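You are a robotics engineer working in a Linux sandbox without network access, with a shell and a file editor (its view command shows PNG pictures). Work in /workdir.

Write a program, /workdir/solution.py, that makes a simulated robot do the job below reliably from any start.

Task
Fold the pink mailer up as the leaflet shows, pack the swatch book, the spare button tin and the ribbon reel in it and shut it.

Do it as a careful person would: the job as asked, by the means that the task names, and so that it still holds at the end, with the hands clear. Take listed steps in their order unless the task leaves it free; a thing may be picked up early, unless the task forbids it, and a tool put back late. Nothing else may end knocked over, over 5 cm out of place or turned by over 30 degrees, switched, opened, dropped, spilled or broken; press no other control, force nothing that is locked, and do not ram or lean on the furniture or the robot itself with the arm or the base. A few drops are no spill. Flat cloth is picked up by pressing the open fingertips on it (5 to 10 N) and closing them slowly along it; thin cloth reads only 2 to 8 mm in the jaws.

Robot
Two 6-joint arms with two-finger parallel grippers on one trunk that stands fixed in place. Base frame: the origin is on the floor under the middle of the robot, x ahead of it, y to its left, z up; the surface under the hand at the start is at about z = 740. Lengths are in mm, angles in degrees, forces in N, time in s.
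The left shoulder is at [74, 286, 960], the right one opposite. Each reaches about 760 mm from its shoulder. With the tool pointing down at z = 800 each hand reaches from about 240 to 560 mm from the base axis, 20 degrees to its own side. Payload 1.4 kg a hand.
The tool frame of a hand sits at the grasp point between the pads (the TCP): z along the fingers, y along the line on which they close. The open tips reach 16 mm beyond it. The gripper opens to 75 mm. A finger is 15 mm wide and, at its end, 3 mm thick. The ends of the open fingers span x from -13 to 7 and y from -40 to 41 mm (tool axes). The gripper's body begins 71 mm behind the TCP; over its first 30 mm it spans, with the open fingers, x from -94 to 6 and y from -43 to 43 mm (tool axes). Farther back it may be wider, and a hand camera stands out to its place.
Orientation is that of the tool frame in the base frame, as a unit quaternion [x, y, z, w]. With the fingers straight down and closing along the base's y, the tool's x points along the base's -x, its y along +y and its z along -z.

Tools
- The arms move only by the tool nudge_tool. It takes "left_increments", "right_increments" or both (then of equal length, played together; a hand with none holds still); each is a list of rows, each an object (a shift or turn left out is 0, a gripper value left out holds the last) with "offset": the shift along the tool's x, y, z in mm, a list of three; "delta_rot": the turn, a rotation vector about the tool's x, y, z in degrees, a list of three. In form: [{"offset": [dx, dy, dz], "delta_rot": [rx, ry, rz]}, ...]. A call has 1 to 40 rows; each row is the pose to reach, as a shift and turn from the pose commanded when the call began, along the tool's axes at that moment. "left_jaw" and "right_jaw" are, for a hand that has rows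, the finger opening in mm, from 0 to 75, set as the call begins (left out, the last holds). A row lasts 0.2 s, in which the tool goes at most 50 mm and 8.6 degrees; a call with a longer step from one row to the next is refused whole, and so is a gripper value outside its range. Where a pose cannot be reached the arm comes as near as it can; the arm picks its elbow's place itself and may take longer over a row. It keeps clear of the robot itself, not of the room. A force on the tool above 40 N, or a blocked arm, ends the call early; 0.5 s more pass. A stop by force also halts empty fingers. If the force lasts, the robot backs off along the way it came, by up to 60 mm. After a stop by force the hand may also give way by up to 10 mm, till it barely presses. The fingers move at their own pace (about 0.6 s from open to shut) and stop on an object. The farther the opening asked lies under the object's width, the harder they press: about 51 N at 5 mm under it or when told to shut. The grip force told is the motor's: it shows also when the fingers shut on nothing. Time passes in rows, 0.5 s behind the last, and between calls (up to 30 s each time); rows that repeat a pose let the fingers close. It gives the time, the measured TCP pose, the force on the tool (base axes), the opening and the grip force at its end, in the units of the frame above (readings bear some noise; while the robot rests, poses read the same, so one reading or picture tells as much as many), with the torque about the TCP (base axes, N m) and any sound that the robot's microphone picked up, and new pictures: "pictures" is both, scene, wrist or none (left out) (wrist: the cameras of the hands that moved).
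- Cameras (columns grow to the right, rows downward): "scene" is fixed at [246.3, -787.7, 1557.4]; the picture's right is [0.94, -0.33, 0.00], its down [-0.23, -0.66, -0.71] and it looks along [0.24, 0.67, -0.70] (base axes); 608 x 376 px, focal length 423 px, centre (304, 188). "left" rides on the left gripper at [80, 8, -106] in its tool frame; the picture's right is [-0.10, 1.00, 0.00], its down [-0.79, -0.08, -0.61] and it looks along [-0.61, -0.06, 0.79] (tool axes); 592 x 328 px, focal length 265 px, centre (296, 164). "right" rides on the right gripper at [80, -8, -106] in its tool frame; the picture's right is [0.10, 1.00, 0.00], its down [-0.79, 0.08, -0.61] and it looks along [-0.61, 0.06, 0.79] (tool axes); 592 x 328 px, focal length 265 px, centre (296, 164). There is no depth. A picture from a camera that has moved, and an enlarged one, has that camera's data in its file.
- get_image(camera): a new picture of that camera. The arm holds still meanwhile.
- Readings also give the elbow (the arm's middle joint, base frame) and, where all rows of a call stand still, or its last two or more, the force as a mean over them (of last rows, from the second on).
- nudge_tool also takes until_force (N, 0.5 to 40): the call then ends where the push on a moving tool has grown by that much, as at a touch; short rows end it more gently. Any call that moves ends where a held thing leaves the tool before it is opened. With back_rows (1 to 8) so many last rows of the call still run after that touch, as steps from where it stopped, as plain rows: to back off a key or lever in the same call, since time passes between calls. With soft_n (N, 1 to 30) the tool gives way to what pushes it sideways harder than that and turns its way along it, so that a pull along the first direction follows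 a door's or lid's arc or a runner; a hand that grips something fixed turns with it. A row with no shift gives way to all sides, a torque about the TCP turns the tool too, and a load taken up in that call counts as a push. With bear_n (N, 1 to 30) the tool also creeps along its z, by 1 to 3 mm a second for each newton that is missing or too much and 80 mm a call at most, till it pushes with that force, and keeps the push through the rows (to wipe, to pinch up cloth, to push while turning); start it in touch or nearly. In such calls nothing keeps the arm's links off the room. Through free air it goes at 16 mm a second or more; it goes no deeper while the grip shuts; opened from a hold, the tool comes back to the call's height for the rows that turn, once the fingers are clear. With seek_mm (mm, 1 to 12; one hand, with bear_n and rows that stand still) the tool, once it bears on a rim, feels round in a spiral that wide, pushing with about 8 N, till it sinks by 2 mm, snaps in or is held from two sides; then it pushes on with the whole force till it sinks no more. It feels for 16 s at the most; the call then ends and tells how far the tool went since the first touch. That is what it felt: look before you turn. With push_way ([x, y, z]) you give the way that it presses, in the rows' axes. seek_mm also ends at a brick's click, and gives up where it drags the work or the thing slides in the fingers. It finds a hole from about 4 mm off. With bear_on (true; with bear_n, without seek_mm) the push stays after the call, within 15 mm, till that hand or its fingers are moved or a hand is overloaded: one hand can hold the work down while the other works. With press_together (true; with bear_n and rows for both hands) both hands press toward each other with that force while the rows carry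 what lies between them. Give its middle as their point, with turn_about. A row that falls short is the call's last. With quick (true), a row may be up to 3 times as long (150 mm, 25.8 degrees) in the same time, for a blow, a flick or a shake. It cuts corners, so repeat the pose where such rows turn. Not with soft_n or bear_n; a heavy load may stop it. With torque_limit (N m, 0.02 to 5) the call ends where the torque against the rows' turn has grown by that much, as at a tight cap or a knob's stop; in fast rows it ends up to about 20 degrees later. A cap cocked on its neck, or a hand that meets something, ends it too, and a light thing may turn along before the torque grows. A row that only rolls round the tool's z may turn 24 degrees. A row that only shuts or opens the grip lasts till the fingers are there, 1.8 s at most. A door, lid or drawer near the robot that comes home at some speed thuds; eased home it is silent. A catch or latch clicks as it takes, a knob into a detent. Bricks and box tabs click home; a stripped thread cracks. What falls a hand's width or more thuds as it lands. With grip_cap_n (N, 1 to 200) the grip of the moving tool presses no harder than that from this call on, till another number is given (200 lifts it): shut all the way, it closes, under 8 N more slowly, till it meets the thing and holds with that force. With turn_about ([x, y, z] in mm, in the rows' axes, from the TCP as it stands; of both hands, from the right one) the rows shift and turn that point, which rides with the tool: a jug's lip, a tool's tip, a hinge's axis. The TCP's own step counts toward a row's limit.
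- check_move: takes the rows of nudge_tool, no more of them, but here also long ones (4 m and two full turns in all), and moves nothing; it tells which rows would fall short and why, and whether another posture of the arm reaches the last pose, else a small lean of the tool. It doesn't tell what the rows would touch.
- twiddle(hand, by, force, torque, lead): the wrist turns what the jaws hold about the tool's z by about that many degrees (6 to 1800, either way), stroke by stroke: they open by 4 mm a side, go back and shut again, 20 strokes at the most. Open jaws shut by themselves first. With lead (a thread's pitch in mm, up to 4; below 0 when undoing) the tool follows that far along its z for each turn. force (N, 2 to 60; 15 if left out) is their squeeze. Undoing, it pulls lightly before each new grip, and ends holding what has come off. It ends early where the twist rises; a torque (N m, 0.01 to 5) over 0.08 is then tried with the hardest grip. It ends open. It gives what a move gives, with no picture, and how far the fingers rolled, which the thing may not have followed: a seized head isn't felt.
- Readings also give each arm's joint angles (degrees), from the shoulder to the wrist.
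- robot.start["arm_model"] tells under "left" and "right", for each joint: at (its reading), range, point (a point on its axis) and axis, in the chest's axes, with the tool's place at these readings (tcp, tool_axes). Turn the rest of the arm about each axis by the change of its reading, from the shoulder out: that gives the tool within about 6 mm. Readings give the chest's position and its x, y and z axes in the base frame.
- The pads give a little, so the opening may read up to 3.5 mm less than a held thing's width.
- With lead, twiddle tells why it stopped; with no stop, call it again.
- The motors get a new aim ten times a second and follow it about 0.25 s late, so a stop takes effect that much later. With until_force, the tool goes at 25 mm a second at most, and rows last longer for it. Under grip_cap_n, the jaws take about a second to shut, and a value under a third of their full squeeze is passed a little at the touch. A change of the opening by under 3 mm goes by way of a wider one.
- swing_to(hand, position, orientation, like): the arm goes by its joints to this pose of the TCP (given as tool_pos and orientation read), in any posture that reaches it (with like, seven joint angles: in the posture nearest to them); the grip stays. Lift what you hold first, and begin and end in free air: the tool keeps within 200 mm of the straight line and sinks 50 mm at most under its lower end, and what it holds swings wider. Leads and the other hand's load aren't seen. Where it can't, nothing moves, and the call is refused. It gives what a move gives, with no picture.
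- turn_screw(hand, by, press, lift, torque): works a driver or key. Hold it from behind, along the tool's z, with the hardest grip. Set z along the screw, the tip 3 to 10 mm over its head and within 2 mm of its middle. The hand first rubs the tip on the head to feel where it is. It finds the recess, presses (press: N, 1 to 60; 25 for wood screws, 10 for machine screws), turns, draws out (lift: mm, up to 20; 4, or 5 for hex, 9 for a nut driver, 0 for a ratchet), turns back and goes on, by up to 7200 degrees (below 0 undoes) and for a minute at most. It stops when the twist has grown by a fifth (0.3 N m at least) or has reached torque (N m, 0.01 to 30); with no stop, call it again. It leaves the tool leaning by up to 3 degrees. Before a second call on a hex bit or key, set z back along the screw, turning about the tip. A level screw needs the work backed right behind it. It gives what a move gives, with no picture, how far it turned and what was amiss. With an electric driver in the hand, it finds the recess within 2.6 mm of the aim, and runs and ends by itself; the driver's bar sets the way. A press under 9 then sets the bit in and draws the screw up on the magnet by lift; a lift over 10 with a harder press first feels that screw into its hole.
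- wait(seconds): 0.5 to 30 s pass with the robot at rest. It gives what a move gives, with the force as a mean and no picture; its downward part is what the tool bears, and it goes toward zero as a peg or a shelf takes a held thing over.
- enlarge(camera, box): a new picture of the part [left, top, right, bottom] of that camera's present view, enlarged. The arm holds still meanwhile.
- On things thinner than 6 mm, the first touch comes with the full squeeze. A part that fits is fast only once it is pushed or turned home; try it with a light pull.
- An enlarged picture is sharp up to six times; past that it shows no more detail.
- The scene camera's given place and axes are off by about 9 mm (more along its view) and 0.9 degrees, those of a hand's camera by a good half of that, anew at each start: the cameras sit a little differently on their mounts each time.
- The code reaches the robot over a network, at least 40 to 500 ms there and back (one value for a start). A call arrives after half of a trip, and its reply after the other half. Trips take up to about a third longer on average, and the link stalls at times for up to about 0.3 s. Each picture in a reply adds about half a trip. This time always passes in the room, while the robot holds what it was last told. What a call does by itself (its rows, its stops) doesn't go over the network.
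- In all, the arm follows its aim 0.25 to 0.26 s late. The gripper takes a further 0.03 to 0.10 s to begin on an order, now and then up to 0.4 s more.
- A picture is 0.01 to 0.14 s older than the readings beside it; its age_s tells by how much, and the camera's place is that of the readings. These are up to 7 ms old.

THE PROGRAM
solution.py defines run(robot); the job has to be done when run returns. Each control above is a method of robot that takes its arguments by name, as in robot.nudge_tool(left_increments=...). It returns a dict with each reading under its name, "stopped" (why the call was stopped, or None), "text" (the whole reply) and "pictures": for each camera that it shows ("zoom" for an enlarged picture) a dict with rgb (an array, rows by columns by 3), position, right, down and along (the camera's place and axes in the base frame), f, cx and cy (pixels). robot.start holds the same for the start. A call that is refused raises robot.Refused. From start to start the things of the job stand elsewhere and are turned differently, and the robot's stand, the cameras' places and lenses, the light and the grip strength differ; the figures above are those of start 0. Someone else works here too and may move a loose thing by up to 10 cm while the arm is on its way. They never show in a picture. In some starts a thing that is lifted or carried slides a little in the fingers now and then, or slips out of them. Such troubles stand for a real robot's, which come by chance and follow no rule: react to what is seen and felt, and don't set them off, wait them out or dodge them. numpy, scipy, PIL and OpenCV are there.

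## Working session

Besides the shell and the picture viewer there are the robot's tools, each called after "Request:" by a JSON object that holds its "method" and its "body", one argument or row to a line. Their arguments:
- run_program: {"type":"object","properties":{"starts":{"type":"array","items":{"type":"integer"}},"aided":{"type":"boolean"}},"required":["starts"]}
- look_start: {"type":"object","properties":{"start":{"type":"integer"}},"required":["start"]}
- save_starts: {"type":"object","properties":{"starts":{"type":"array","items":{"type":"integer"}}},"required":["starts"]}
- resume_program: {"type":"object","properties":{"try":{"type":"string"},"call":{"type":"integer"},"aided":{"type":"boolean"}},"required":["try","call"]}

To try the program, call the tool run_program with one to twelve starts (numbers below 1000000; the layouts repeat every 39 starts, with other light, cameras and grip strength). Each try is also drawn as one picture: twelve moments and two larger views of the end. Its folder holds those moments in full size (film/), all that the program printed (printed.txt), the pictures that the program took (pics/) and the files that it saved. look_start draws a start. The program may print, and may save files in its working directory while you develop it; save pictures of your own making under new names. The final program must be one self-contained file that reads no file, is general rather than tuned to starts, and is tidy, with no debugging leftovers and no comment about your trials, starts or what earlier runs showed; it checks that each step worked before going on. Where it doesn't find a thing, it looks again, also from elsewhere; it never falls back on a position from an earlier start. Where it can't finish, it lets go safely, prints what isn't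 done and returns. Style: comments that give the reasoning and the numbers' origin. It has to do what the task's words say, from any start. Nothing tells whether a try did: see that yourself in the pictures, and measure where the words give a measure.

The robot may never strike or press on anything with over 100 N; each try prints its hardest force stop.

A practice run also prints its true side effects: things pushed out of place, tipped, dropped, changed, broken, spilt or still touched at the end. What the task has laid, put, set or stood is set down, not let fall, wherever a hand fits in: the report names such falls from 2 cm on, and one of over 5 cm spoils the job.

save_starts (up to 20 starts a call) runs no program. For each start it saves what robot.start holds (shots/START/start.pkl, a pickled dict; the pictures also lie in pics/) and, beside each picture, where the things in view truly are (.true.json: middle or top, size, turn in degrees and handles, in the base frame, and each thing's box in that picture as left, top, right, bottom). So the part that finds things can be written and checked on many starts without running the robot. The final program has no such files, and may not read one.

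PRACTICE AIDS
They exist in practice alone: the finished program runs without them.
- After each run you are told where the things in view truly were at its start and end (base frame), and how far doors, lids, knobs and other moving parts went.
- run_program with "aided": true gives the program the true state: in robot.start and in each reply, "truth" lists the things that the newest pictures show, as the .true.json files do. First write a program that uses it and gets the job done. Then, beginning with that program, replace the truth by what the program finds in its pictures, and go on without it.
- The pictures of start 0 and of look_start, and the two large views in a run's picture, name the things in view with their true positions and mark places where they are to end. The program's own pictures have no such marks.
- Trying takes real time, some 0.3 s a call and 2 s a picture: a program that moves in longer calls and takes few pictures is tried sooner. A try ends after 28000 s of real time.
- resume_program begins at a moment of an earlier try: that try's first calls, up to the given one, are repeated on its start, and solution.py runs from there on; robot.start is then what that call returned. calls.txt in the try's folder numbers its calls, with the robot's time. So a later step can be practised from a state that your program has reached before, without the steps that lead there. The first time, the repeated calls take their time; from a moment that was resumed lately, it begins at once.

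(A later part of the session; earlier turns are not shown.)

```bash
cd /workdir; cmp solution.py dev/final.py && echo same; cat dev/mont.py; ls runs | tail -30; wc -l solution.py
```

```text
same
# mont.py run k,k,.. cols scale : k-th last zoom picture of each start
import sys,glob,cv2,numpy as np
run,ks,cols,sc=sys.argv[1],[int(k) for k in sys.argv[2].split(',')],int(sys.argv[3]),float(sys.argv[4]);ims=[]
for d in sorted(glob.glob(f'/workdir/runs/{run}*')):
    z=sorted(glob.glob(d+'/pics/*_zoom.png'))
    for k in ks:
        f=z[-k] if k>0 else sorted(glob.glob(d+'/film/*.png'))[k-1]
        im=cv2.resize(cv2.imread(f),(int(592*sc),int(328*sc)),interpolation=cv2.INTER_AREA);cv2.putText(im,d.split('start')[-1]+' '+f.split('/')[-1][:-4],(3,12),0,.4,(0,255,255));ims.append(im)
ims+=[ims[0]*0]*(-len(ims)%cols)
cv2.imwrite('/workdir/dev/a.png',np.vstack([np.hstack(ims[i:i+cols]) for i in range(0,len(ims),cols)]))
077_start87
077_start94
078_start83
078_start87
078_start94
079_start122
079_start127
079_start128
079_start130
079_start132
079_start135
079_start137
079_start142
079_start143
079_start146
079_start150
079_start153
080_start87
081_start196
081_start202
081_start203
081_start207
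081_start209
081_start212
081_start214
081_start216
081_start222
081_start226
081_start227
081_start233
2250 solution.py
```

```bash
cd /workdir; python3 dev/mont.py 081_ 9,7,1 6 0.45; grep -n -i "force" runs/081_start207/calls.txt | grep -i stop | head; grep -n -i "force" runs/081_start214/calls.txt | grep -i stop | head; head -5 runs/081_start207/calls.txt; cat runs/081_start207/printed.txt | tail -20; cat runs/081_start214/printed.txt | tail
```

```text
1 3.5 s nudge_tool
2 7.9 s nudge_tool
3 10.1 s nudge_tool
4 10.3 s get_image
5 13.0 s nudge_tool
The mailer is folded, packed and shut.
The mailer is folded, packed and shut.
```

View /workdir/dev/a.png

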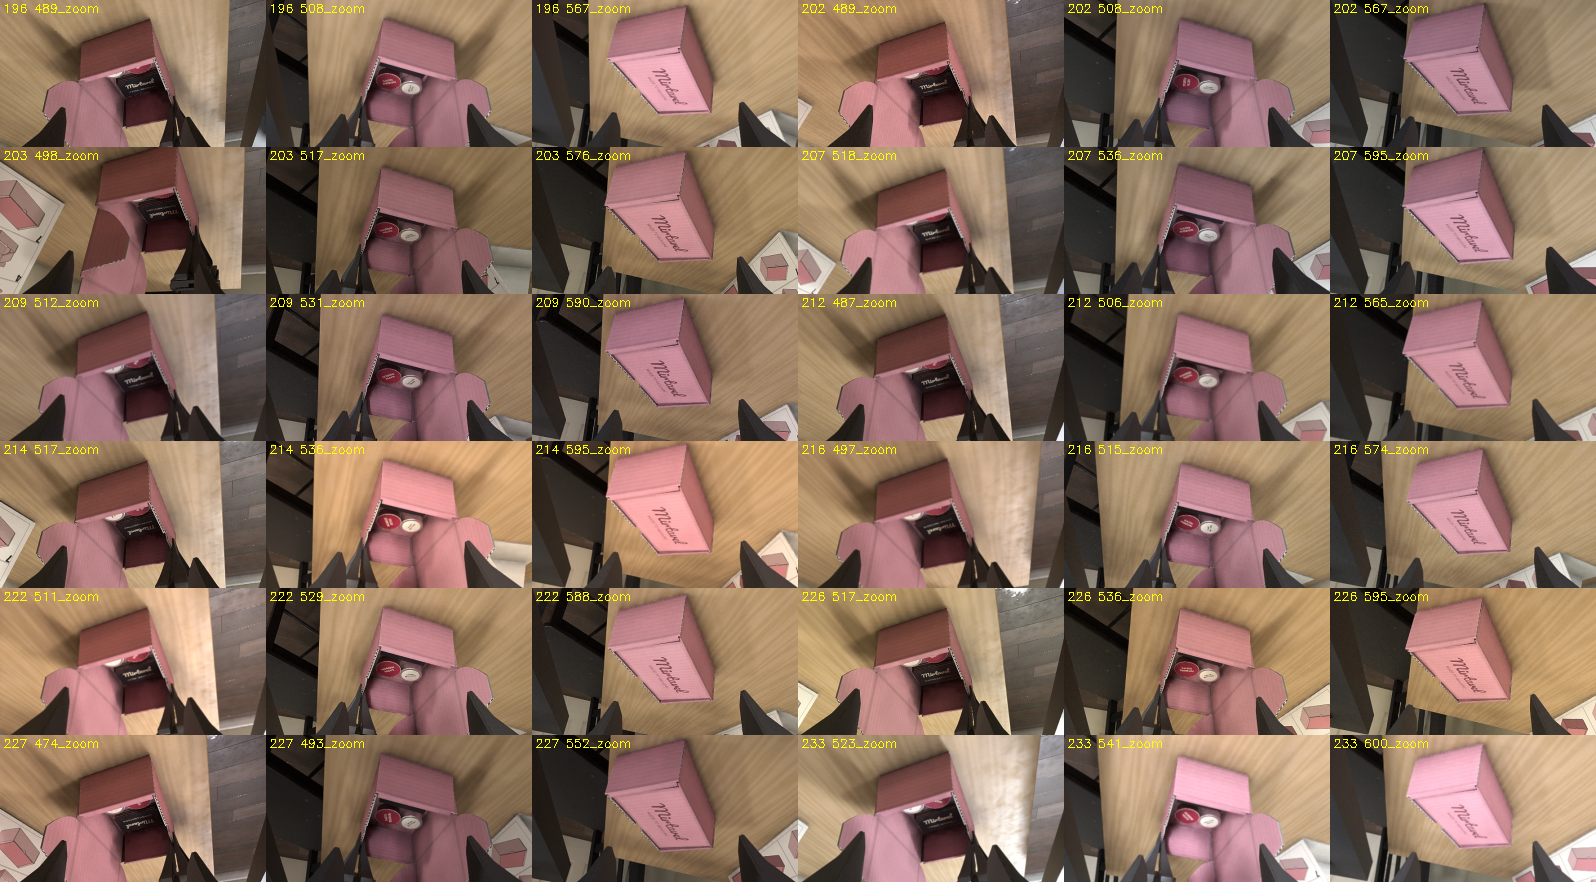

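```bash
cd /workdir; ls runs/081_start207; grep -v -E "^[0-9]+ [0-9.]+ s [a-z_]+$" runs/081_start207/calls.txt | head -40; echo; grep -v -E "^[0-9]+ [0-9.]+ s [a-z_]+$" runs/081_start214/calls.txt | head -40; wc -l runs/081_start207/calls.txt
```

```text
calls.txt
film
film.png
pics
printed.txt
solution.py

540 runs/081_start207/calls.txt
```

Request:
{"method": "run_program", "body": {
  "starts": [195,197,198,199,201,204,211,217,218,219,223,225]
}}

```text
start 195: the program ran to its end; ended at 1184 s after 541 calls; force stops 0; side effects: none; picture: runs/082_start195/film.png
truly, at the start (base frame, mm): pink mailer middle [308.0, -106.0, 741.0], turned -66.0 degrees; swatch book middle [437.0, 315.0, 748.0], turned -179.0 degrees; pink mailer inside top [312.0, -104.0, 743.0], turned -66.0 degrees; spare button tin middle [501.0, -237.0, 748.0], turned -41.0 degrees; ribbon reel middle [426.0, -396.0, 748.0], turned 37.0 degrees; pink mailer right front ear middle [271.0, -248.0, 741.0], turned to -0.0 degrees (shut 90.0, open 0.0); pink mailer left back ear middle [346.0, 36.0, 741.0], turned to 0.0 degrees (shut 90.0, open 0.0); pink mailer right outer wall middle [361.0, -225.0, 741.0], turned to -0.0 degrees (shut 90.0, open 0.0); pink mailer right wall top middle [377.0, -261.0, 741.0], turned to 0.0 degrees (shut 90.0, open 0.0); pink mailer left wall top middle [240.0, 50.0, 741.0], turned to 0.0 degrees (shut 90.0, open 0.0); pink mailer left outer wall middle [256.0, 13.0, 741.0], turned to -0.0 degrees (shut 90.0, open 0.0); pink mailer right inner wall middle [392.0, -297.0, 741.0], turned to 0.0 degrees (shut 90.0, open 0.0); pink mailer left inner wall middle [224.0, 86.0, 741.0], turned to 0.0 degrees (shut 90.0, open 0.0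); pink mailer left lid wing middle [433.0, 68.0, 741.0], turned to 0.0 degrees (shut 90.0, open 0.0); pink mailer front wall middle [223.0, -143.0, 741.0], turned to -0.0 degrees (shut 90.0, open 0.0); pink mailer right back ear middle [439.0, -175.0, 741.0], turned to 0.0 degrees (shut 90.0, open 0.0)
truly, at the end (base frame, mm): pink mailer right wall top middle [405.0, -111.0, 815.0], turned to 81.3 degrees (shut 90.0, open 0.0); pink mailer right outer wall middle [407.0, -113.0, 778.0], turned to 89.7 degrees (shut 90.0, open 0.0); pink mailer right inner wall middle [403.0, -108.0, 780.0], turned to 98.1 degrees (shut 90.0, open 0.0); pink mailer right lid wing middle [401.0, -103.0, 785.0], turned to 91.4 degrees (shut 90.0, open 0.0); pink mailer front wall middle [304.0, -76.0, 778.0], turned to 89.3 degrees (shut 90.0, open 0.0); pink mailer tuck flap middle [307.0, -74.0, 777.0], turned to 88.3 degrees (shut 90.0, open 0.0); pink mailer lid middle [349.0, -40.0, 812.0], turned to 91.4 degrees (shut 90.0, open 0.0); pink mailer left wall top middle [292.0, 30.0, 815.0], turned to 81.4 degrees (shut 90.0, open 0.0); pink mailer left outer wall middle [290.0, 32.0, 778.0], turned to 89.7 degrees (shut 90.0, open 0.0); pink mailer left inner wall middle [294.0, 27.0, 780.0], turned to 97.9 degrees (shut 90.0, open 0.0); pink mailer left lid wing middle [299.0, 24.0, 785.0], turned to 92.4 degrees (shut 90.0, open 0.0); leaflet middle [719.0, -345.0, 873.0], turned -87.0 degrees; pink mailer back wall middle [392.0, -5.0, 778.0], turned to 91.0 degrees (shut 90.0, open 0.0)
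truly, parts that move: pink mailer right front ear turns from 90 (shut) to 0 (open) degrees: -0 at the start, -35.8 to 172 on the way, 89.5 at the end; pink mailer left back ear turns from 90 (shut) to 0 (open) degrees: 0 at the start, -44.7 to 172 on the way, 89.5 at the end; pink mailer right outer wall turns from 90 (shut) to 0 (open) degrees: -0 at the start, -0.4 to 90.4 on the way, 89.7 at the end; pink mailer right wall top turns from 90 (shut) to 0 (open) degrees: 0 at the start, -0.1 to 99.1 on the way, 81.3 at the end; pink mailer left wall top turns from 90 (shut) to 0 (open) degrees: 0 at the start, 0 to 99.3 on the way, 81.4 at the end; pink mailer left outer wall turns from 90 (shut) to 0 (open) degrees: -0 at the start, -0.2 to 90.4 on the way, 89.7 at the end; pink mailer right inner wall turns from 90 (shut) to 0 (open) degrees: 0 at the start, -0.1 to 109.8 on the way, 98.1 at the end; pink mailer left inner wall turns from 90 (shut) to 0 (open) degrees: 0 at the start, 0 to 110.3 on the way, 97.9 at the end
The mailer is folded, packed and shut.

start 197: the program ran to its end; ended at 1165 s after 573 calls; force stops 0; side effects: none; picture: runs/082_start197/film.png
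truly, at the start (base frame, mm): pink mailer middle [360.0, 117.0, 741.0], turned -78.0 degrees; swatch book middle [403.0, 454.0, 748.0], turned -42.0 degrees; pink mailer inside top [364.0, 118.0, 743.0], turned -78.0 degrees; spare button tin middle [284.0, -92.0, 748.0], turned -62.0 degrees; ribbon reel middle [473.0, -288.0, 748.0], turned 83.0 degrees; pink mailer left outer wall middle [333.0, 244.0, 741.0], turned to -0.0 degrees (shut 90.0, open 0.0); pink mailer left wall top middle [325.0, 283.0, 741.0], turned to 0.0 degrees (shut 90.0, open 0.0); pink mailer left back ear middle [426.0, 248.0, 741.0], turned to 0.0 degrees (shut 90.0, open 0.0); pink mailer left inner wall middle [317.0, 321.0, 741.0], turned to 0.0 degrees (shut 90.0, open 0.0); pink mailer left front ear middle [247.0, 211.0, 741.0], turned to -0.0 degrees (shut 90.0, open 0.0); pink mailer back wall middle [451.0, 136.0, 741.0], turned to -0.0 degrees (shut 90.0, open 0.0); pink mailer left lid wing middle [518.0, 261.0, 741.0], turned to 0.0 degrees (shut 90.0, open 0.0); pink mailer front wall middle [269.0, 98.0, 741.0], turned to -0.0 degrees (shut 90.0, open 0.0); pink mailer right front ear middle [294.0, -15.0, 741.0], turned to -0.0 degrees (shut 90.0, open 0.0); pink mailer lid middle [540.0, 154.0, 741.0], turned to -0.0 degrees (shut 90.0, open 0.0); pink mailer right wall top middle [394.0, -49.0, 741.0], turned to 0.0 degrees (shut 90.0, open 0.0)
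truly, at the end (base frame, mm): pink mailer middle [370.0, -39.0, 741.0], turned -51.0 degrees; swatch book middle [348.0, -9.0, 751.0], turned 39.0 degrees; pink mailer inside top [373.0, -36.0, 743.0], turned -51.0 degrees; spare button tin middle [412.0, -40.0, 751.0], turned 23.0 degrees; ribbon reel middle [375.0, -68.0, 751.0], turned 152.0 degrees; pink mailer left lid wing middle [318.0, 23.0, 835.0], turned to 91.1 degrees (shut 90.0, open 0.0); pink mailer left wall top middle [314.0, 31.0, 815.0], turned to 83.3 degrees (shut 90.0, open 0.0); pink mailer lid middle [384.0, -28.0, 854.0], turned to 42.5 degrees (shut 90.0, open 0.0); pink mailer left outer wall middle [311.0, 34.0, 778.0], turned to 89.7 degrees (shut 90.0, open 0.0); pink mailer left inner wall middle [316.0, 28.0, 779.0], turned to 96.1 degrees (shut 90.0, open 0.0); pink mailer tuck flap middle [332.0, -70.0, 879.0], turned to 73.8 degrees (shut 90.0, open 0.0); pink mailer left front ear middle [286.0, 9.0, 779.0], turned to 89.5 degrees (shut 90.0, open 0.0); pink mailer right lid wing middle [420.0, -104.0, 835.0], turned to 91.2 degrees (shut 90.0, open 0.0); pink mailer right front ear middle [399.0, -131.0, 779.0], turned to 89.5 degrees (shut 90.0, open 0.0); pink mailer right wall top middle [427.0, -109.0, 815.0], turned to 84.8 degrees (shut 90.0, open 0.0); pink mailer back wall middle [414.0, -4.0, 778.0], turned to 91.0 degrees (shut 90.0, open 0.0)
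truly, parts that move: pink mailer left outer wall turns from 90 (shut) to 0 (open) degrees: -0 at the start, -0.1 to 90.3 on the way, 89.7 at the end; pink mailer left wall top turns from 90 (shut) to 0 (open) degrees: 0 at the start, 0 to 97.9 on the way, 83.3 at the end; pink mailer left back ear turns from 90 (shut) to 0 (open) degrees: 0 at the start, -34.3 to 172 on the way, 89.5 at the end; pink mailer left inner wall turns from 90 (shut) to 0 (open) degrees: 0 at the start, 0 to 100.8 on the way, 96.1 at the end; pink mailer left front ear turns from 90 (shut) to 0 (open) degrees: -0 at the start, -31.5 to 172 on the way, 89.5 at the end; pink mailer back wall turns from 90 (shut) to 0 (open) degrees: -0 at the start, -0.1 to 150.5 on the way, 91 at the end; pink mailer left lid wing turns from 90 (shut) to 0 (open) degrees: 0 at the start, 0 to 171.8 on the way, 91.1 at the end; pink mailer front wall turns from 90 (shut) to 0 (open) degrees: -0 at the start, -0 to 148.6 on the way, 83.6 at the end
Stopped, because the lid does not stay shut. Not done: shut the lid

start 198: the program ran to its end; ended at 1210 s after 572 calls; force stops 0; side effects: none; picture: runs/082_start198/film.png
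truly, at the start (base frame, mm): pink mailer middle [366.0, -72.0, 741.0], turned -28.0 degrees; swatch book middle [286.0, 309.0, 748.0], turned 80.0 degrees; pink mailer inside top [367.0, -69.0, 743.0], turned -28.0 degrees; spare button tin middle [520.0, -279.0, 748.0], turned 148.0 degrees; ribbon reel middle [334.0, -289.0, 748.0], turned -130.0 degrees; pink mailer left back ear middle [308.0, 63.0, 741.0], turned to 0.0 degrees (shut 90.0, open 0.0); pink mailer left outer wall middle [251.0, -11.0, 741.0], turned to -0.0 degrees (shut 90.0, open 0.0); pink mailer left wall top middle [216.0, 8.0, 741.0], turned to -0.0 degrees (shut 90.0, open 0.0); pink mailer left inner wall middle [182.0, 27.0, 741.0], turned to -0.0 degrees (shut 90.0, open 0.0); pink mailer right front ear middle [424.0, -207.0, 741.0], turned to -0.0 degrees (shut 90.0, open 0.0); pink mailer front wall middle [322.0, -154.0, 741.0], turned to 0.0 degrees (shut 90.0, open 0.0); pink mailer left lid wing middle [357.0, 141.0, 741.0], turned to 0.0 degrees (shut 90.0, open 0.0); pink mailer back wall middle [410.0, 10.0, 741.0], turned to -0.0 degrees (shut 90.0, open 0.0); pink mailer left front ear middle [221.0, -98.0, 741.0], turned to -0.0 degrees (shut 90.0, open 0.0); pink mailer lid middle [453.0, 90.0, 741.0], turned to -0.0 degrees (shut 90.0, open 0.0); pink mailer right outer wall middle [480.0, -134.0, 741.0], turned to -0.0 degrees (shut 90.0, open 0.0)
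truly, at the end (base frame, mm): pink mailer right front ear middle [392.0, -127.0, 777.0], turned to 89.5 degrees (shut 90.0, open 0.0); pink mailer right wall top middle [417.0, -108.0, 815.0], turned to 83.1 degrees (shut 90.0, open 0.0); pink mailer right outer wall middle [419.0, -110.0, 778.0], turned to 89.7 degrees (shut 90.0, open 0.0); pink mailer right inner wall middle [414.0, -105.0, 779.0], turned to 96.3 degrees (shut 90.0, open 0.0); pink mailer right lid wing middle [412.0, -99.0, 785.0], turned to 92.0 degrees (shut 90.0, open 0.0); pink mailer front wall middle [316.0, -74.0, 778.0], turned to 89.3 degrees (shut 90.0, open 0.0); pink mailer tuck flap middle [318.0, -72.0, 777.0], turned to 88.3 degrees (shut 90.0, open 0.0); pink mailer lid middle [360.0, -37.0, 812.0], turned to 91.4 degrees (shut 90.0, open 0.0); pink mailer left wall top middle [303.0, 32.0, 815.0], turned to 82.3 degrees (shut 90.0, open 0.0); pink mailer left outer wall middle [301.0, 35.0, 778.0], turned to 89.7 degrees (shut 90.0, open 0.0); pink mailer left inner wall middle [305.0, 29.0, 779.0], turned to 97.1 degrees (shut 90.0, open 0.0); pink mailer left lid wing middle [310.0, 26.0, 785.0], turned to 91.7 degrees (shut 90.0, open 0.0); pink mailer back wall middle [403.0, -2.0, 778.0], turned to 91.0 degrees (shut 90.0, open 0.0); leaflet middle [744.0, -245.0, 873.0], turned -90.0 degrees
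truly, parts that move: pink mailer left back ear turns from 90 (shut) to 0 (open) degrees: 0 at the start, -30.8 to 172 on the way, 89.5 at the end; pink mailer left outer wall turns from 90 (shut) to 0 (open) degrees: -0 at the start, -0.1 to 90.3 on the way, 89.7 at the end; pink mailer left wall top turns from 90 (shut) to 0 (open) degrees: -0 at the start, -0 to 98.8 on the way, 82.3 at the end; pink mailer left inner wall turns from 90 (shut) to 0 (open) degrees: -0 at the start, -0 to 99 on the way, 97.1 at the end; pink mailer right front ear turns from 90 (shut) to 0 (open) degrees: -0 at the start, -35.4 to 172 on the way, 89.5 at the end; pink mailer front wall turns from 90 (shut) to 0 (open) degrees: 0 at the start, -0.1 to 149.4 on the way, 89.3 at the end; pink mailer left lid wing turns from 90 (shut) to 0 (open) degrees: 0 at the start, 0 to 172 on the way, 91.7 at the end; pink mailer back wall turns from 90 (shut) to 0 (open) degrees: -0 at the start, -0 to 149.6 on the way, 91 at the end
The mailer is folded, packed and shut.

start 199: the program ran to its end; ended at 1172 s after 549 calls; force stops 0; side effects: none; picture: runs/082_start199/film.png
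truly, at the start (base frame, mm): pink mailer middle [354.0, -69.0, 741.0], turned -75.0 degrees; swatch book middle [309.0, 319.0, 748.0], turned -56.0 degrees; pink mailer inside top [358.0, -68.0, 743.0], turned -75.0 degrees; spare button tin middle [376.0, -366.0, 748.0], turned 28.0 degrees; ribbon reel middle [568.0, -219.0, 748.0], turned 117.0 degrees; pink mailer left outer wall middle [320.0, 56.0, 741.0], turned to -0.0 degrees (shut 90.0, open 0.0); pink mailer left front ear middle [235.0, 17.0, 741.0], turned to -0.0 degrees (shut 90.0, open 0.0); pink mailer left wall top middle [309.0, 94.0, 741.0], turned to 0.0 degrees (shut 90.0, open 0.0); pink mailer left inner wall middle [299.0, 132.0, 741.0], turned to 0.0 degrees (shut 90.0, open 0.0); pink mailer right front ear middle [296.0, -205.0, 741.0], turned to -0.0 degrees (shut 90.0, open 0.0); pink mailer left back ear middle [412.0, 66.0, 741.0], turned to 0.0 degrees (shut 90.0, open 0.0); pink mailer front wall middle [265.0, -94.0, 741.0], turned to -0.0 degrees (shut 90.0, open 0.0); pink mailer right outer wall middle [389.0, -195.0, 741.0], turned to -0.0 degrees (shut 90.0, open 0.0); pink mailer right wall top middle [399.0, -233.0, 741.0], turned to 0.0 degrees (shut 90.0, open 0.0); pink mailer right inner wall middle [410.0, -271.0, 741.0], turned to 0.0 degrees (shut 90.0, open 0.0); pink mailer back wall middle [444.0, -45.0, 741.0], turned to -0.0 degrees (shut 90.0, open 0.0)
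truly, at the end (base frame, mm): pink mailer middle [345.0, -44.0, 741.0], turned -52.0 degrees; pink mailer right wall top middle [401.0, -115.0, 815.0], turned to 83.7 degrees (shut 90.0, open 0.0); pink mailer right outer wall middle [403.0, -118.0, 778.0], turned to 89.7 degrees (shut 90.0, open 0.0); pink mailer right inner wall middle [399.0, -112.0, 779.0], turned to 95.7 degrees (shut 90.0, open 0.0); pink mailer right lid wing middle [397.0, -107.0, 785.0], turned to 91.9 degrees (shut 90.0, open 0.0); pink mailer front wall middle [300.0, -80.0, 778.0], turned to 89.3 degrees (shut 90.0, open 0.0); pink mailer tuck flap middle [303.0, -78.0, 777.0], turned to 88.3 degrees (shut 90.0, open 0.0); pink mailer left wall top middle [289.0, 26.0, 815.0], turned to 80.7 degrees (shut 90.0, open 0.0); pink mailer lid middle [345.0, -44.0, 812.0], turned to 91.4 degrees (shut 90.0, open 0.0); pink mailer left outer wall middle [287.0, 29.0, 778.0], turned to 89.7 degrees (shut 90.0, open 0.0); pink mailer left inner wall middle [291.0, 23.0, 780.0], turned to 98.7 degrees (shut 90.0, open 0.0); pink mailer left lid wing middle [296.0, 21.0, 785.0], turned to 91.7 degrees (shut 90.0, open 0.0); leaflet middle [724.0, -399.0, 873.0], turned -88.0 degrees; pink mailer back wall middle [389.0, -10.0, 778.0], turned to 91.0 degrees (shut 90.0, open 0.0)
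truly, parts that move: pink mailer left outer wall turns from 90 (shut) to 0 (open) degrees: -0 at the start, -0.1 to 90.4 on the way, 89.7 at the end; pink mailer left front ear turns from 90 (shut) to 0 (open) degrees: -0 at the start, -37.5 to 172 on the way, 89.5 at the end; pink mailer left wall top turns from 90 (shut) to 0 (open) degrees: 0 at the start, -0.1 to 99.1 on the way, 80.7 at the end; pink mailer left inner wall turns from 90 (shut) to 0 (open) degrees: 0 at the start, 0 to 111.2 on the way, 98.7 at the end; pink mailer right front ear turns from 90 (shut) to 0 (open) degrees: -0 at the start, -37.5 to 170.1 on the way, 89.5 at the end; pink mailer left back ear turns from 90 (shut) to 0 (open) degrees: 0 at the start, -38.2 to 172 on the way, 89.5 at the end; pink mailer front wall turns from 90 (shut) to 0 (open) degrees: -0 at the start, -0 to 150.1 on the way, 89.3 at the end; pink mailer right outer wall turns from 90 (shut) to 0 (open) degrees: -0 at the start, -0.2 to 90.3 on the way, 89.7 at the end
The mailer is folded, packed and shut.

start 201: the program ran to its end; ended at 465 s after 185 calls; force stops 0; side effects: none; picture: runs/082_start201/film.png
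truly, at the start (base frame, mm): pink mailer middle [420.0, -69.0, 741.0], turned -56.0 degrees; swatch book middle [352.0, 321.0, 748.0], turned -46.0 degrees; pink mailer inside top [423.0, -67.0, 743.0], turned -56.0 degrees; spare button tin middle [318.0, -422.0, 748.0], turned 166.0 degrees; ribbon reel middle [492.0, -421.0, 748.0], turned 71.0 degrees; pink mailer left front ear middle [280.0, -25.0, 741.0], turned to -0.0 degrees (shut 90.0, open 0.0); pink mailer left wall top middle [325.0, 72.0, 741.0], turned to 0.0 degrees (shut 90.0, open 0.0); pink mailer left outer wall middle [347.0, 38.0, 741.0], turned to -0.0 degrees (shut 90.0, open 0.0); pink mailer left inner wall middle [303.0, 104.0, 741.0], turned to 0.0 degrees (shut 90.0, open 0.0); pink mailer front wall middle [343.0, -121.0, 741.0], turned to -0.0 degrees (shut 90.0, open 0.0); pink mailer left back ear middle [431.0, 77.0, 741.0], turned to 0.0 degrees (shut 90.0, open 0.0); pink mailer right front ear middle [408.0, -216.0, 741.0], turned to -0.0 degrees (shut 90.0, open 0.0); pink mailer back wall middle [497.0, -17.0, 741.0], turned to -0.0 degrees (shut 90.0, open 0.0); pink mailer left lid wing middle [511.0, 124.0, 741.0], turned to 0.0 degrees (shut 90.0, open 0.0); pink mailer right outer wall middle [493.0, -177.0, 741.0], turned to -0.0 degrees (shut 90.0, open 0.0); pink mailer right wall top middle [515.0, -210.0, 741.0], turned to 0.0 degrees (shut 90.0, open 0.0)
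truly, at the end (base frame, mm): pink mailer middle [400.0, 19.0, 742.0], turned -12.0 degrees; swatch book middle [308.0, 467.0, 748.0], turned -15.0 degrees; pink mailer inside top [400.0, 23.0, 743.0], turned -12.0 degrees; spare button tin middle [318.0, -422.0, 748.0], turned 166.0 degrees; ribbon reel middle [295.0, -502.0, 748.0], turned 71.0 degrees; pink mailer left lid wing middle [330.0, 221.0, 742.0], turned to 0.0 degrees (shut 90.0, open 0.0); pink mailer tuck flap middle [455.0, 285.0, 741.0], turned to 0.0 degrees (shut 90.0, open 0.0); pink mailer lid middle [437.0, 199.0, 742.0], turned to -0.0 degrees (shut 90.0, open 0.0); pink mailer left back ear middle [306.0, 132.0, 742.0], turned to 0.0 degrees (shut 90.0, open 0.0); pink mailer back wall middle [419.0, 110.0, 742.0], turned to 0.0 degrees (shut 90.0, open 0.0); pink mailer front wall middle [381.0, -72.0, 742.0], turned to -0.0 degrees (shut 90.0, open 0.0); pink mailer right lid wing middle [544.0, 176.0, 742.0], turned to 0.0 degrees (shut 90.0, open 0.0); pink mailer left front ear middle [268.0, -47.0, 742.0], turned to 0.0 degrees (shut 90.0, open 0.0); pink mailer left outer wall middle [272.0, 45.0, 742.0], turned to -0.0 degrees (shut 90.0, open 0.0); pink mailer left wall top middle [233.0, 54.0, 741.0], turned to -0.0 degrees (shut 90.0, open 0.0); pink mailer right front ear middle [494.0, -95.0, 742.0], turned to 0.0 degrees (shut 90.0, open 0.0)
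truly, parts that move: pink mailer left front ear turns from 90 (shut) to 0 (open) degrees: -0 at the start, -0 to -0 on the way, 0 at the end; pink mailer left wall top turns from 90 (shut) to 0 (open) degrees: 0 at the start, 0 to 0 on the way, -0 at the end; pink mailer left outer wall turns from 90 (shut) to 0 (open) degrees: -0 at the start, -0 to -0 on the way, -0 at the end; pink mailer left inner wall turns from 90 (shut) to 0 (open) degrees: 0 at the start, 0 to 0 on the way, 0 at the end; pink mailer front wall turns from 90 (shut) to 0 (open) degrees: -0 at the start, -0 to -0 on the way, -0 at the end; pink mailer left back ear turns from 90 (shut) to 0 (open) degrees: 0 at the start, 0 to 0 on the way, 0 at the end; pink mailer right front ear turns from 90 (shut) to 0 (open) degrees: -0 at the start, -0 to -0 on the way, 0 at the end; pink mailer back wall turns from 90 (shut) to 0 (open) degrees: -0 at the start, -0 to -0 on the way, 0 at the end
Stopped, because the mailer does not lie flat where the hands can see it. Not done: push the blank into place; raise the back wall; raise the front wall; turn the mailer round; fold and lock the side walls; pack the three things; fold the lid's wings and tuck flap; shut the lid

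start 204: the program ran to its end; ended at 1122 s after 526 calls; force stops 0; side effects: none; picture: runs/082_start204/film.png
truly, at the start (base frame, mm): pink mailer middle [285.0, 12.0, 741.0], turned -100.0 degrees; swatch book middle [472.0, 306.0, 748.0], turned 27.0 degrees; pink mailer inside top [289.0, 11.0, 743.0], turned -100.0 degrees; spare button tin middle [467.0, -245.0, 748.0], turned 173.0 degrees; ribbon reel middle [328.0, -317.0, 748.0], turned 107.0 degrees; pink mailer right inner wall middle [249.0, -194.0, 741.0], turned to 0.0 degrees (shut 90.0, open 0.0); pink mailer right wall top middle [256.0, -156.0, 741.0], turned to 0.0 degrees (shut 90.0, open 0.0); pink mailer right back ear middle [355.0, -118.0, 741.0], turned to 0.0 degrees (shut 90.0, open 0.0); pink mailer right outer wall middle [263.0, -116.0, 741.0], turned to -0.0 degrees (shut 90.0, open 0.0); pink mailer left outer wall middle [308.0, 140.0, 741.0], turned to -0.0 degrees (shut 90.0, open 0.0); pink mailer front wall middle [194.0, 28.0, 741.0], turned to -0.0 degrees (shut 90.0, open 0.0); pink mailer left front ear middle [215.0, 141.0, 741.0], turned to -0.0 degrees (shut 90.0, open 0.0); pink mailer right lid wing middle [447.0, -128.0, 741.0], turned to 0.0 degrees (shut 90.0, open 0.0); pink mailer left wall top middle [315.0, 179.0, 741.0], turned to 0.0 degrees (shut 90.0, open 0.0); pink mailer back wall middle [377.0, -5.0, 741.0], turned to -0.0 degrees (shut 90.0, open 0.0); pink mailer left back ear middle [396.0, 109.0, 741.0], turned to 0.0 degrees (shut 90.0, open 0.0)
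truly, at the end (base frame, mm): pink mailer middle [364.0, -32.0, 741.0], turned -51.0 degrees; pink mailer right wall top middle [421.0, -103.0, 815.0], turned to 81.6 degrees (shut 90.0, open 0.0); pink mailer right outer wall middle [423.0, -105.0, 778.0], turned to 89.7 degrees (shut 90.0, open 0.0); pink mailer right inner wall middle [418.0, -100.0, 780.0], turned to 97.7 degrees (shut 90.0, open 0.0); pink mailer right lid wing middle [417.0, -95.0, 785.0], turned to 91.2 degrees (shut 90.0, open 0.0); pink mailer front wall middle [320.0, -68.0, 778.0], turned to 89.3 degrees (shut 90.0, open 0.0); pink mailer tuck flap middle [322.0, -66.0, 777.0], turned to 88.3 degrees (shut 90.0, open 0.0); pink mailer lid middle [364.0, -32.0, 812.0], turned to 91.4 degrees (shut 90.0, open 0.0); pink mailer left wall top middle [308.0, 38.0, 815.0], turned to 81.4 degrees (shut 90.0, open 0.0); pink mailer left outer wall middle [306.0, 41.0, 778.0], turned to 89.7 degrees (shut 90.0, open 0.0); pink mailer left lid wing middle [315.0, 32.0, 785.0], turned to 91.3 degrees (shut 90.0, open 0.0); pink mailer left inner wall middle [310.0, 35.0, 780.0], turned to 97.9 degrees (shut 90.0, open 0.0); leaflet middle [727.0, -266.0, 873.0], turned -90.0 degrees; pink mailer back wall middle [408.0, 3.0, 778.0], turned to 91.0 degrees (shut 90.0, open 0.0)
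truly, parts that move: pink mailer right inner wall turns from 90 (shut) to 0 (open) degrees: 0 at the start, 0 to 109.7 on the way, 97.7 at the end; pink mailer right wall top turns from 90 (shut) to 0 (open) degrees: 0 at the start, -0.1 to 95.6 on the way, 81.6 at the end; pink mailer right back ear turns from 90 (shut) to 0 (open) degrees: 0 at the start, -29.8 to 172 on the way, 89.5 at the end; pink mailer right outer wall turns from 90 (shut) to 0 (open) degrees: -0 at the start, -0 to 90.3 on the way, 89.7 at the end; pink mailer left outer wall turns from 90 (shut) to 0 (open) degrees: -0 at the start, -0.1 to 90.3 on the way, 89.7 at the end; pink mailer front wall turns from 90 (shut) to 0 (open) degrees: -0 at the start, -0 to 148 on the way, 89.3 at the end; pink mailer left front ear turns from 90 (shut) to 0 (open) degrees: -0 at the start, -29.6 to 170.3 on the way, 89.5 at the end; pink mailer right lid wing turns from 90 (shut) to 0 (open) degrees: 0 at the start, 0 to 171.2 on the way, 91.2 at the end
The mailer is folded, packed and shut.

start 211: the program ran to its end; ended at 1033 s after 493 calls; force stops 0; side effects: none; picture: runs/082_start211/film.png
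truly, at the start (base frame, mm): pink mailer middle [399.0, 109.0, 741.0], turned -14.0 degrees; swatch book middle [300.0, 452.0, 748.0], turned 52.0 degrees; pink mailer inside top [400.0, 113.0, 743.0], turned -14.0 degrees; spare button tin middle [408.0, -145.0, 748.0], turned -2.0 degrees; ribbon reel middle [335.0, -71.0, 748.0], turned -163.0 degrees; pink mailer left back ear middle [309.0, 226.0, 741.0], turned to 0.0 degrees (shut 90.0, open 0.0); pink mailer left lid wing middle [338.0, 314.0, 741.0], turned to 0.0 degrees (shut 90.0, open 0.0); pink mailer left outer wall middle [273.0, 141.0, 741.0], turned to -0.0 degrees (shut 90.0, open 0.0); pink mailer left wall top middle [234.0, 151.0, 741.0], turned to 0.0 degrees (shut 90.0, open 0.0); pink mailer left front ear middle [264.0, 49.0, 741.0], turned to -0.0 degrees (shut 90.0, open 0.0); pink mailer left inner wall middle [196.0, 161.0, 741.0], turned to 0.0 degrees (shut 90.0, open 0.0); pink mailer back wall middle [421.0, 200.0, 741.0], turned to -0.0 degrees (shut 90.0, open 0.0); pink mailer lid middle [444.0, 288.0, 741.0], turned to -0.0 degrees (shut 90.0, open 0.0); pink mailer front wall middle [376.0, 19.0, 741.0], turned to 0.0 degrees (shut 90.0, open 0.0); pink mailer tuck flap middle [465.0, 373.0, 741.0], turned to -0.0 degrees (shut 90.0, open 0.0); pink mailer right front ear middle [488.0, -8.0, 741.0], turned to -0.0 degrees (shut 90.0, open 0.0)
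truly, at the end (base frame, mm): pink mailer middle [362.0, -39.0, 741.0], turned -50.0 degrees; pink mailer right front ear middle [396.0, -128.0, 777.0], turned to 89.5 degrees (shut 90.0, open 0.0); pink mailer right wall top middle [420.0, -108.0, 815.0], turned to 80.4 degrees (shut 90.0, open 0.0); leaflet middle [623.0, -268.0, 873.0], turned -91.0 degrees; pink mailer right outer wall middle [422.0, -111.0, 778.0], turned to 89.7 degrees (shut 90.0, open 0.0); pink mailer right inner wall middle [418.0, -105.0, 780.0], turned to 99.0 degrees (shut 90.0, open 0.0); pink mailer right lid wing middle [416.0, -100.0, 785.0], turned to 91.1 degrees (shut 90.0, open 0.0); pink mailer front wall middle [319.0, -75.0, 778.0], turned to 89.3 degrees (shut 90.0, open 0.0); pink mailer tuck flap middle [321.0, -73.0, 777.0], turned to 88.3 degrees (shut 90.0, open 0.0); pink mailer lid middle [363.0, -39.0, 812.0], turned to 91.4 degrees (shut 90.0, open 0.0); pink mailer left wall top middle [305.0, 30.0, 815.0], turned to 80.5 degrees (shut 90.0, open 0.0); pink mailer left outer wall middle [303.0, 33.0, 778.0], turned to 89.7 degrees (shut 90.0, open 0.0); pink mailer left inner wall middle [307.0, 27.0, 780.0], turned to 98.8 degrees (shut 90.0, open 0.0); pink mailer left lid wing middle [312.0, 25.0, 785.0], turned to 91.6 degrees (shut 90.0, open 0.0); pink mailer back wall middle [405.0, -3.0, 778.0], turned to 91.0 degrees (shut 90.0, open 0.0)
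truly, parts that move: pink mailer left back ear turns from 90 (shut) to 0 (open) degrees: 0 at the start, -32.7 to 172 on the way, 89.5 at the end; pink mailer left lid wing turns from 90 (shut) to 0 (open) degrees: 0 at the start, 0 to 171.9 on the way, 91.6 at the end; pink mailer left outer wall turns from 90 (shut) to 0 (open) degrees: -0 at the start, -0.2 to 90.4 on the way, 89.7 at the end; pink mailer left wall top turns from 90 (shut) to 0 (open) degrees: 0 at the start, 0 to 94.5 on the way, 80.5 at the end; pink mailer left front ear turns from 90 (shut) to 0 (open) degrees: -0 at the start, -29.7 to 169.5 on the way, 89.5 at the end; pink mailer left inner wall turns from 90 (shut) to 0 (open) degrees: 0 at the start, 0 to 100.6 on the way, 98.8 at the end; pink mailer back wall turns from 90 (shut) to 0 (open) degrees: -0 at the start, -0 to 150.1 on the way, 91 at the end; pink mailer lid turns from 90 (shut) to 0 (open) degrees: -0 at the start, -5.5 to 91.4 on the way, 91.4 at the end
The mailer is folded, packed and shut.

start 217: the program ran to its end; ended at 1147 s after 512 calls; force stops 0; side effects: none; picture: runs/082_start217/film.png
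truly, at the start (base frame, mm): pink mailer middle [480.0, 119.0, 741.0], turned -67.0 degrees; swatch book middle [265.0, 307.0, 748.0], turned -130.0 degrees; pink mailer inside top [484.0, 120.0, 743.0], turned -67.0 degrees; spare button tin middle [409.0, -236.0, 748.0], turned -43.0 degrees; ribbon reel middle [486.0, -363.0, 748.0], turned 120.0 degrees; pink mailer left front ear middle [351.0, 189.0, 741.0], turned to -0.0 degrees (shut 90.0, open 0.0); pink mailer front wall middle [395.0, 82.0, 741.0], turned to 0.0 degrees (shut 90.0, open 0.0); pink mailer right front ear middle [441.0, -23.0, 741.0], turned to -0.0 degrees (shut 90.0, open 0.0); pink mailer left outer wall middle [429.0, 238.0, 741.0], turned to -0.0 degrees (shut 90.0, open 0.0); pink mailer left wall top middle [414.0, 275.0, 741.0], turned to 0.0 degrees (shut 90.0, open 0.0); pink mailer left inner wall middle [398.0, 311.0, 741.0], turned to 0.0 degrees (shut 90.0, open 0.0); pink mailer right wall top middle [547.0, -38.0, 741.0], turned to 0.0 degrees (shut 90.0, open 0.0); pink mailer right outer wall middle [531.0, -1.0, 741.0], turned to -0.0 degrees (shut 90.0, open 0.0); pink mailer right inner wall middle [562.0, -74.0, 741.0], turned to 0.0 degrees (shut 90.0, open 0.0); pink mailer left back ear middle [519.0, 261.0, 741.0], turned to 0.0 degrees (shut 90.0, open 0.0); pink mailer back wall middle [566.0, 155.0, 741.0], turned to -0.0 degrees (shut 90.0, open 0.0)
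truly, at the end (base frame, mm): pink mailer middle [367.0, -41.0, 741.0], turned -50.0 degrees; pink mailer right front ear middle [400.0, -131.0, 777.0], turned to 89.5 degrees (shut 90.0, open 0.0); pink mailer right wall top middle [424.0, -111.0, 815.0], turned to 81.2 degrees (shut 90.0, open 0.0); pink mailer right outer wall middle [426.0, -113.0, 778.0], turned to 89.7 degrees (shut 90.0, open 0.0); pink mailer right inner wall middle [422.0, -108.0, 780.0], turned to 98.2 degrees (shut 90.0, open 0.0); pink mailer right lid wing middle [420.0, -102.0, 785.0], turned to 91.7 degrees (shut 90.0, open 0.0); pink mailer front wall middle [323.0, -78.0, 778.0], turned to 89.3 degrees (shut 90.0, open 0.0); pink mailer tuck flap middle [325.0, -76.0, 777.0], turned to 88.3 degrees (shut 90.0, open 0.0); leaflet middle [685.0, -325.0, 873.0], turned -86.0 degrees; pink mailer lid middle [367.0, -41.0, 812.0], turned to 91.4 degrees (shut 90.0, open 0.0); pink mailer left wall top middle [309.0, 28.0, 815.0], turned to 81.4 degrees (shut 90.0, open 0.0); pink mailer left outer wall middle [307.0, 31.0, 778.0], turned to 89.7 degrees (shut 90.0, open 0.0); pink mailer left inner wall middle [311.0, 25.0, 780.0], turned to 98.0 degrees (shut 90.0, open 0.0); pink mailer left lid wing middle [316.0, 22.0, 785.0], turned to 91.7 degrees (shut 90.0, open 0.0); pink mailer back wall middle [410.0, -6.0, 778.0], turned to 91.0 degrees (shut 90.0, open 0.0)
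truly, parts that move: pink mailer left front ear turns from 90 (shut) to 0 (open) degrees: -0 at the start, -28.7 to 172 on the way, 89.5 at the end; pink mailer front wall turns from 90 (shut) to 0 (open) degrees: 0 at the start, 0 to 147.7 on the way, 89.3 at the end; pink mailer right front ear turns from 90 (shut) to 0 (open) degrees: -0 at the start, -28.7 to 169.7 on the way, 89.5 at the end; pink mailer left outer wall turns from 90 (shut) to 0 (open) degrees: -0 at the start, -0.1 to 90.4 on the way, 89.7 at the end; pink mailer left wall top turns from 90 (shut) to 0 (open) degrees: 0 at the start, -0.1 to 97.9 on the way, 81.4 at the end; pink mailer left inner wall turns from 90 (shut) to 0 (open) degrees: 0 at the start, 0 to 108.7 on the way, 98 at the end; pink mailer right wall top turns from 90 (shut) to 0 (open) degrees: 0 at the start, -0.1 to 98.5 on the way, 81.2 at the end; pink mailer right outer wall turns from 90 (shut) to 0 (open) degrees: -0 at the start, -0 to 90.3 on the way, 89.7 at the end
The mailer is folded, packed and shut.

start 218: the program ran to its end; ended at 1191 s after 517 calls; force stops 0; side effects: none; picture: runs/082_start218/film.png
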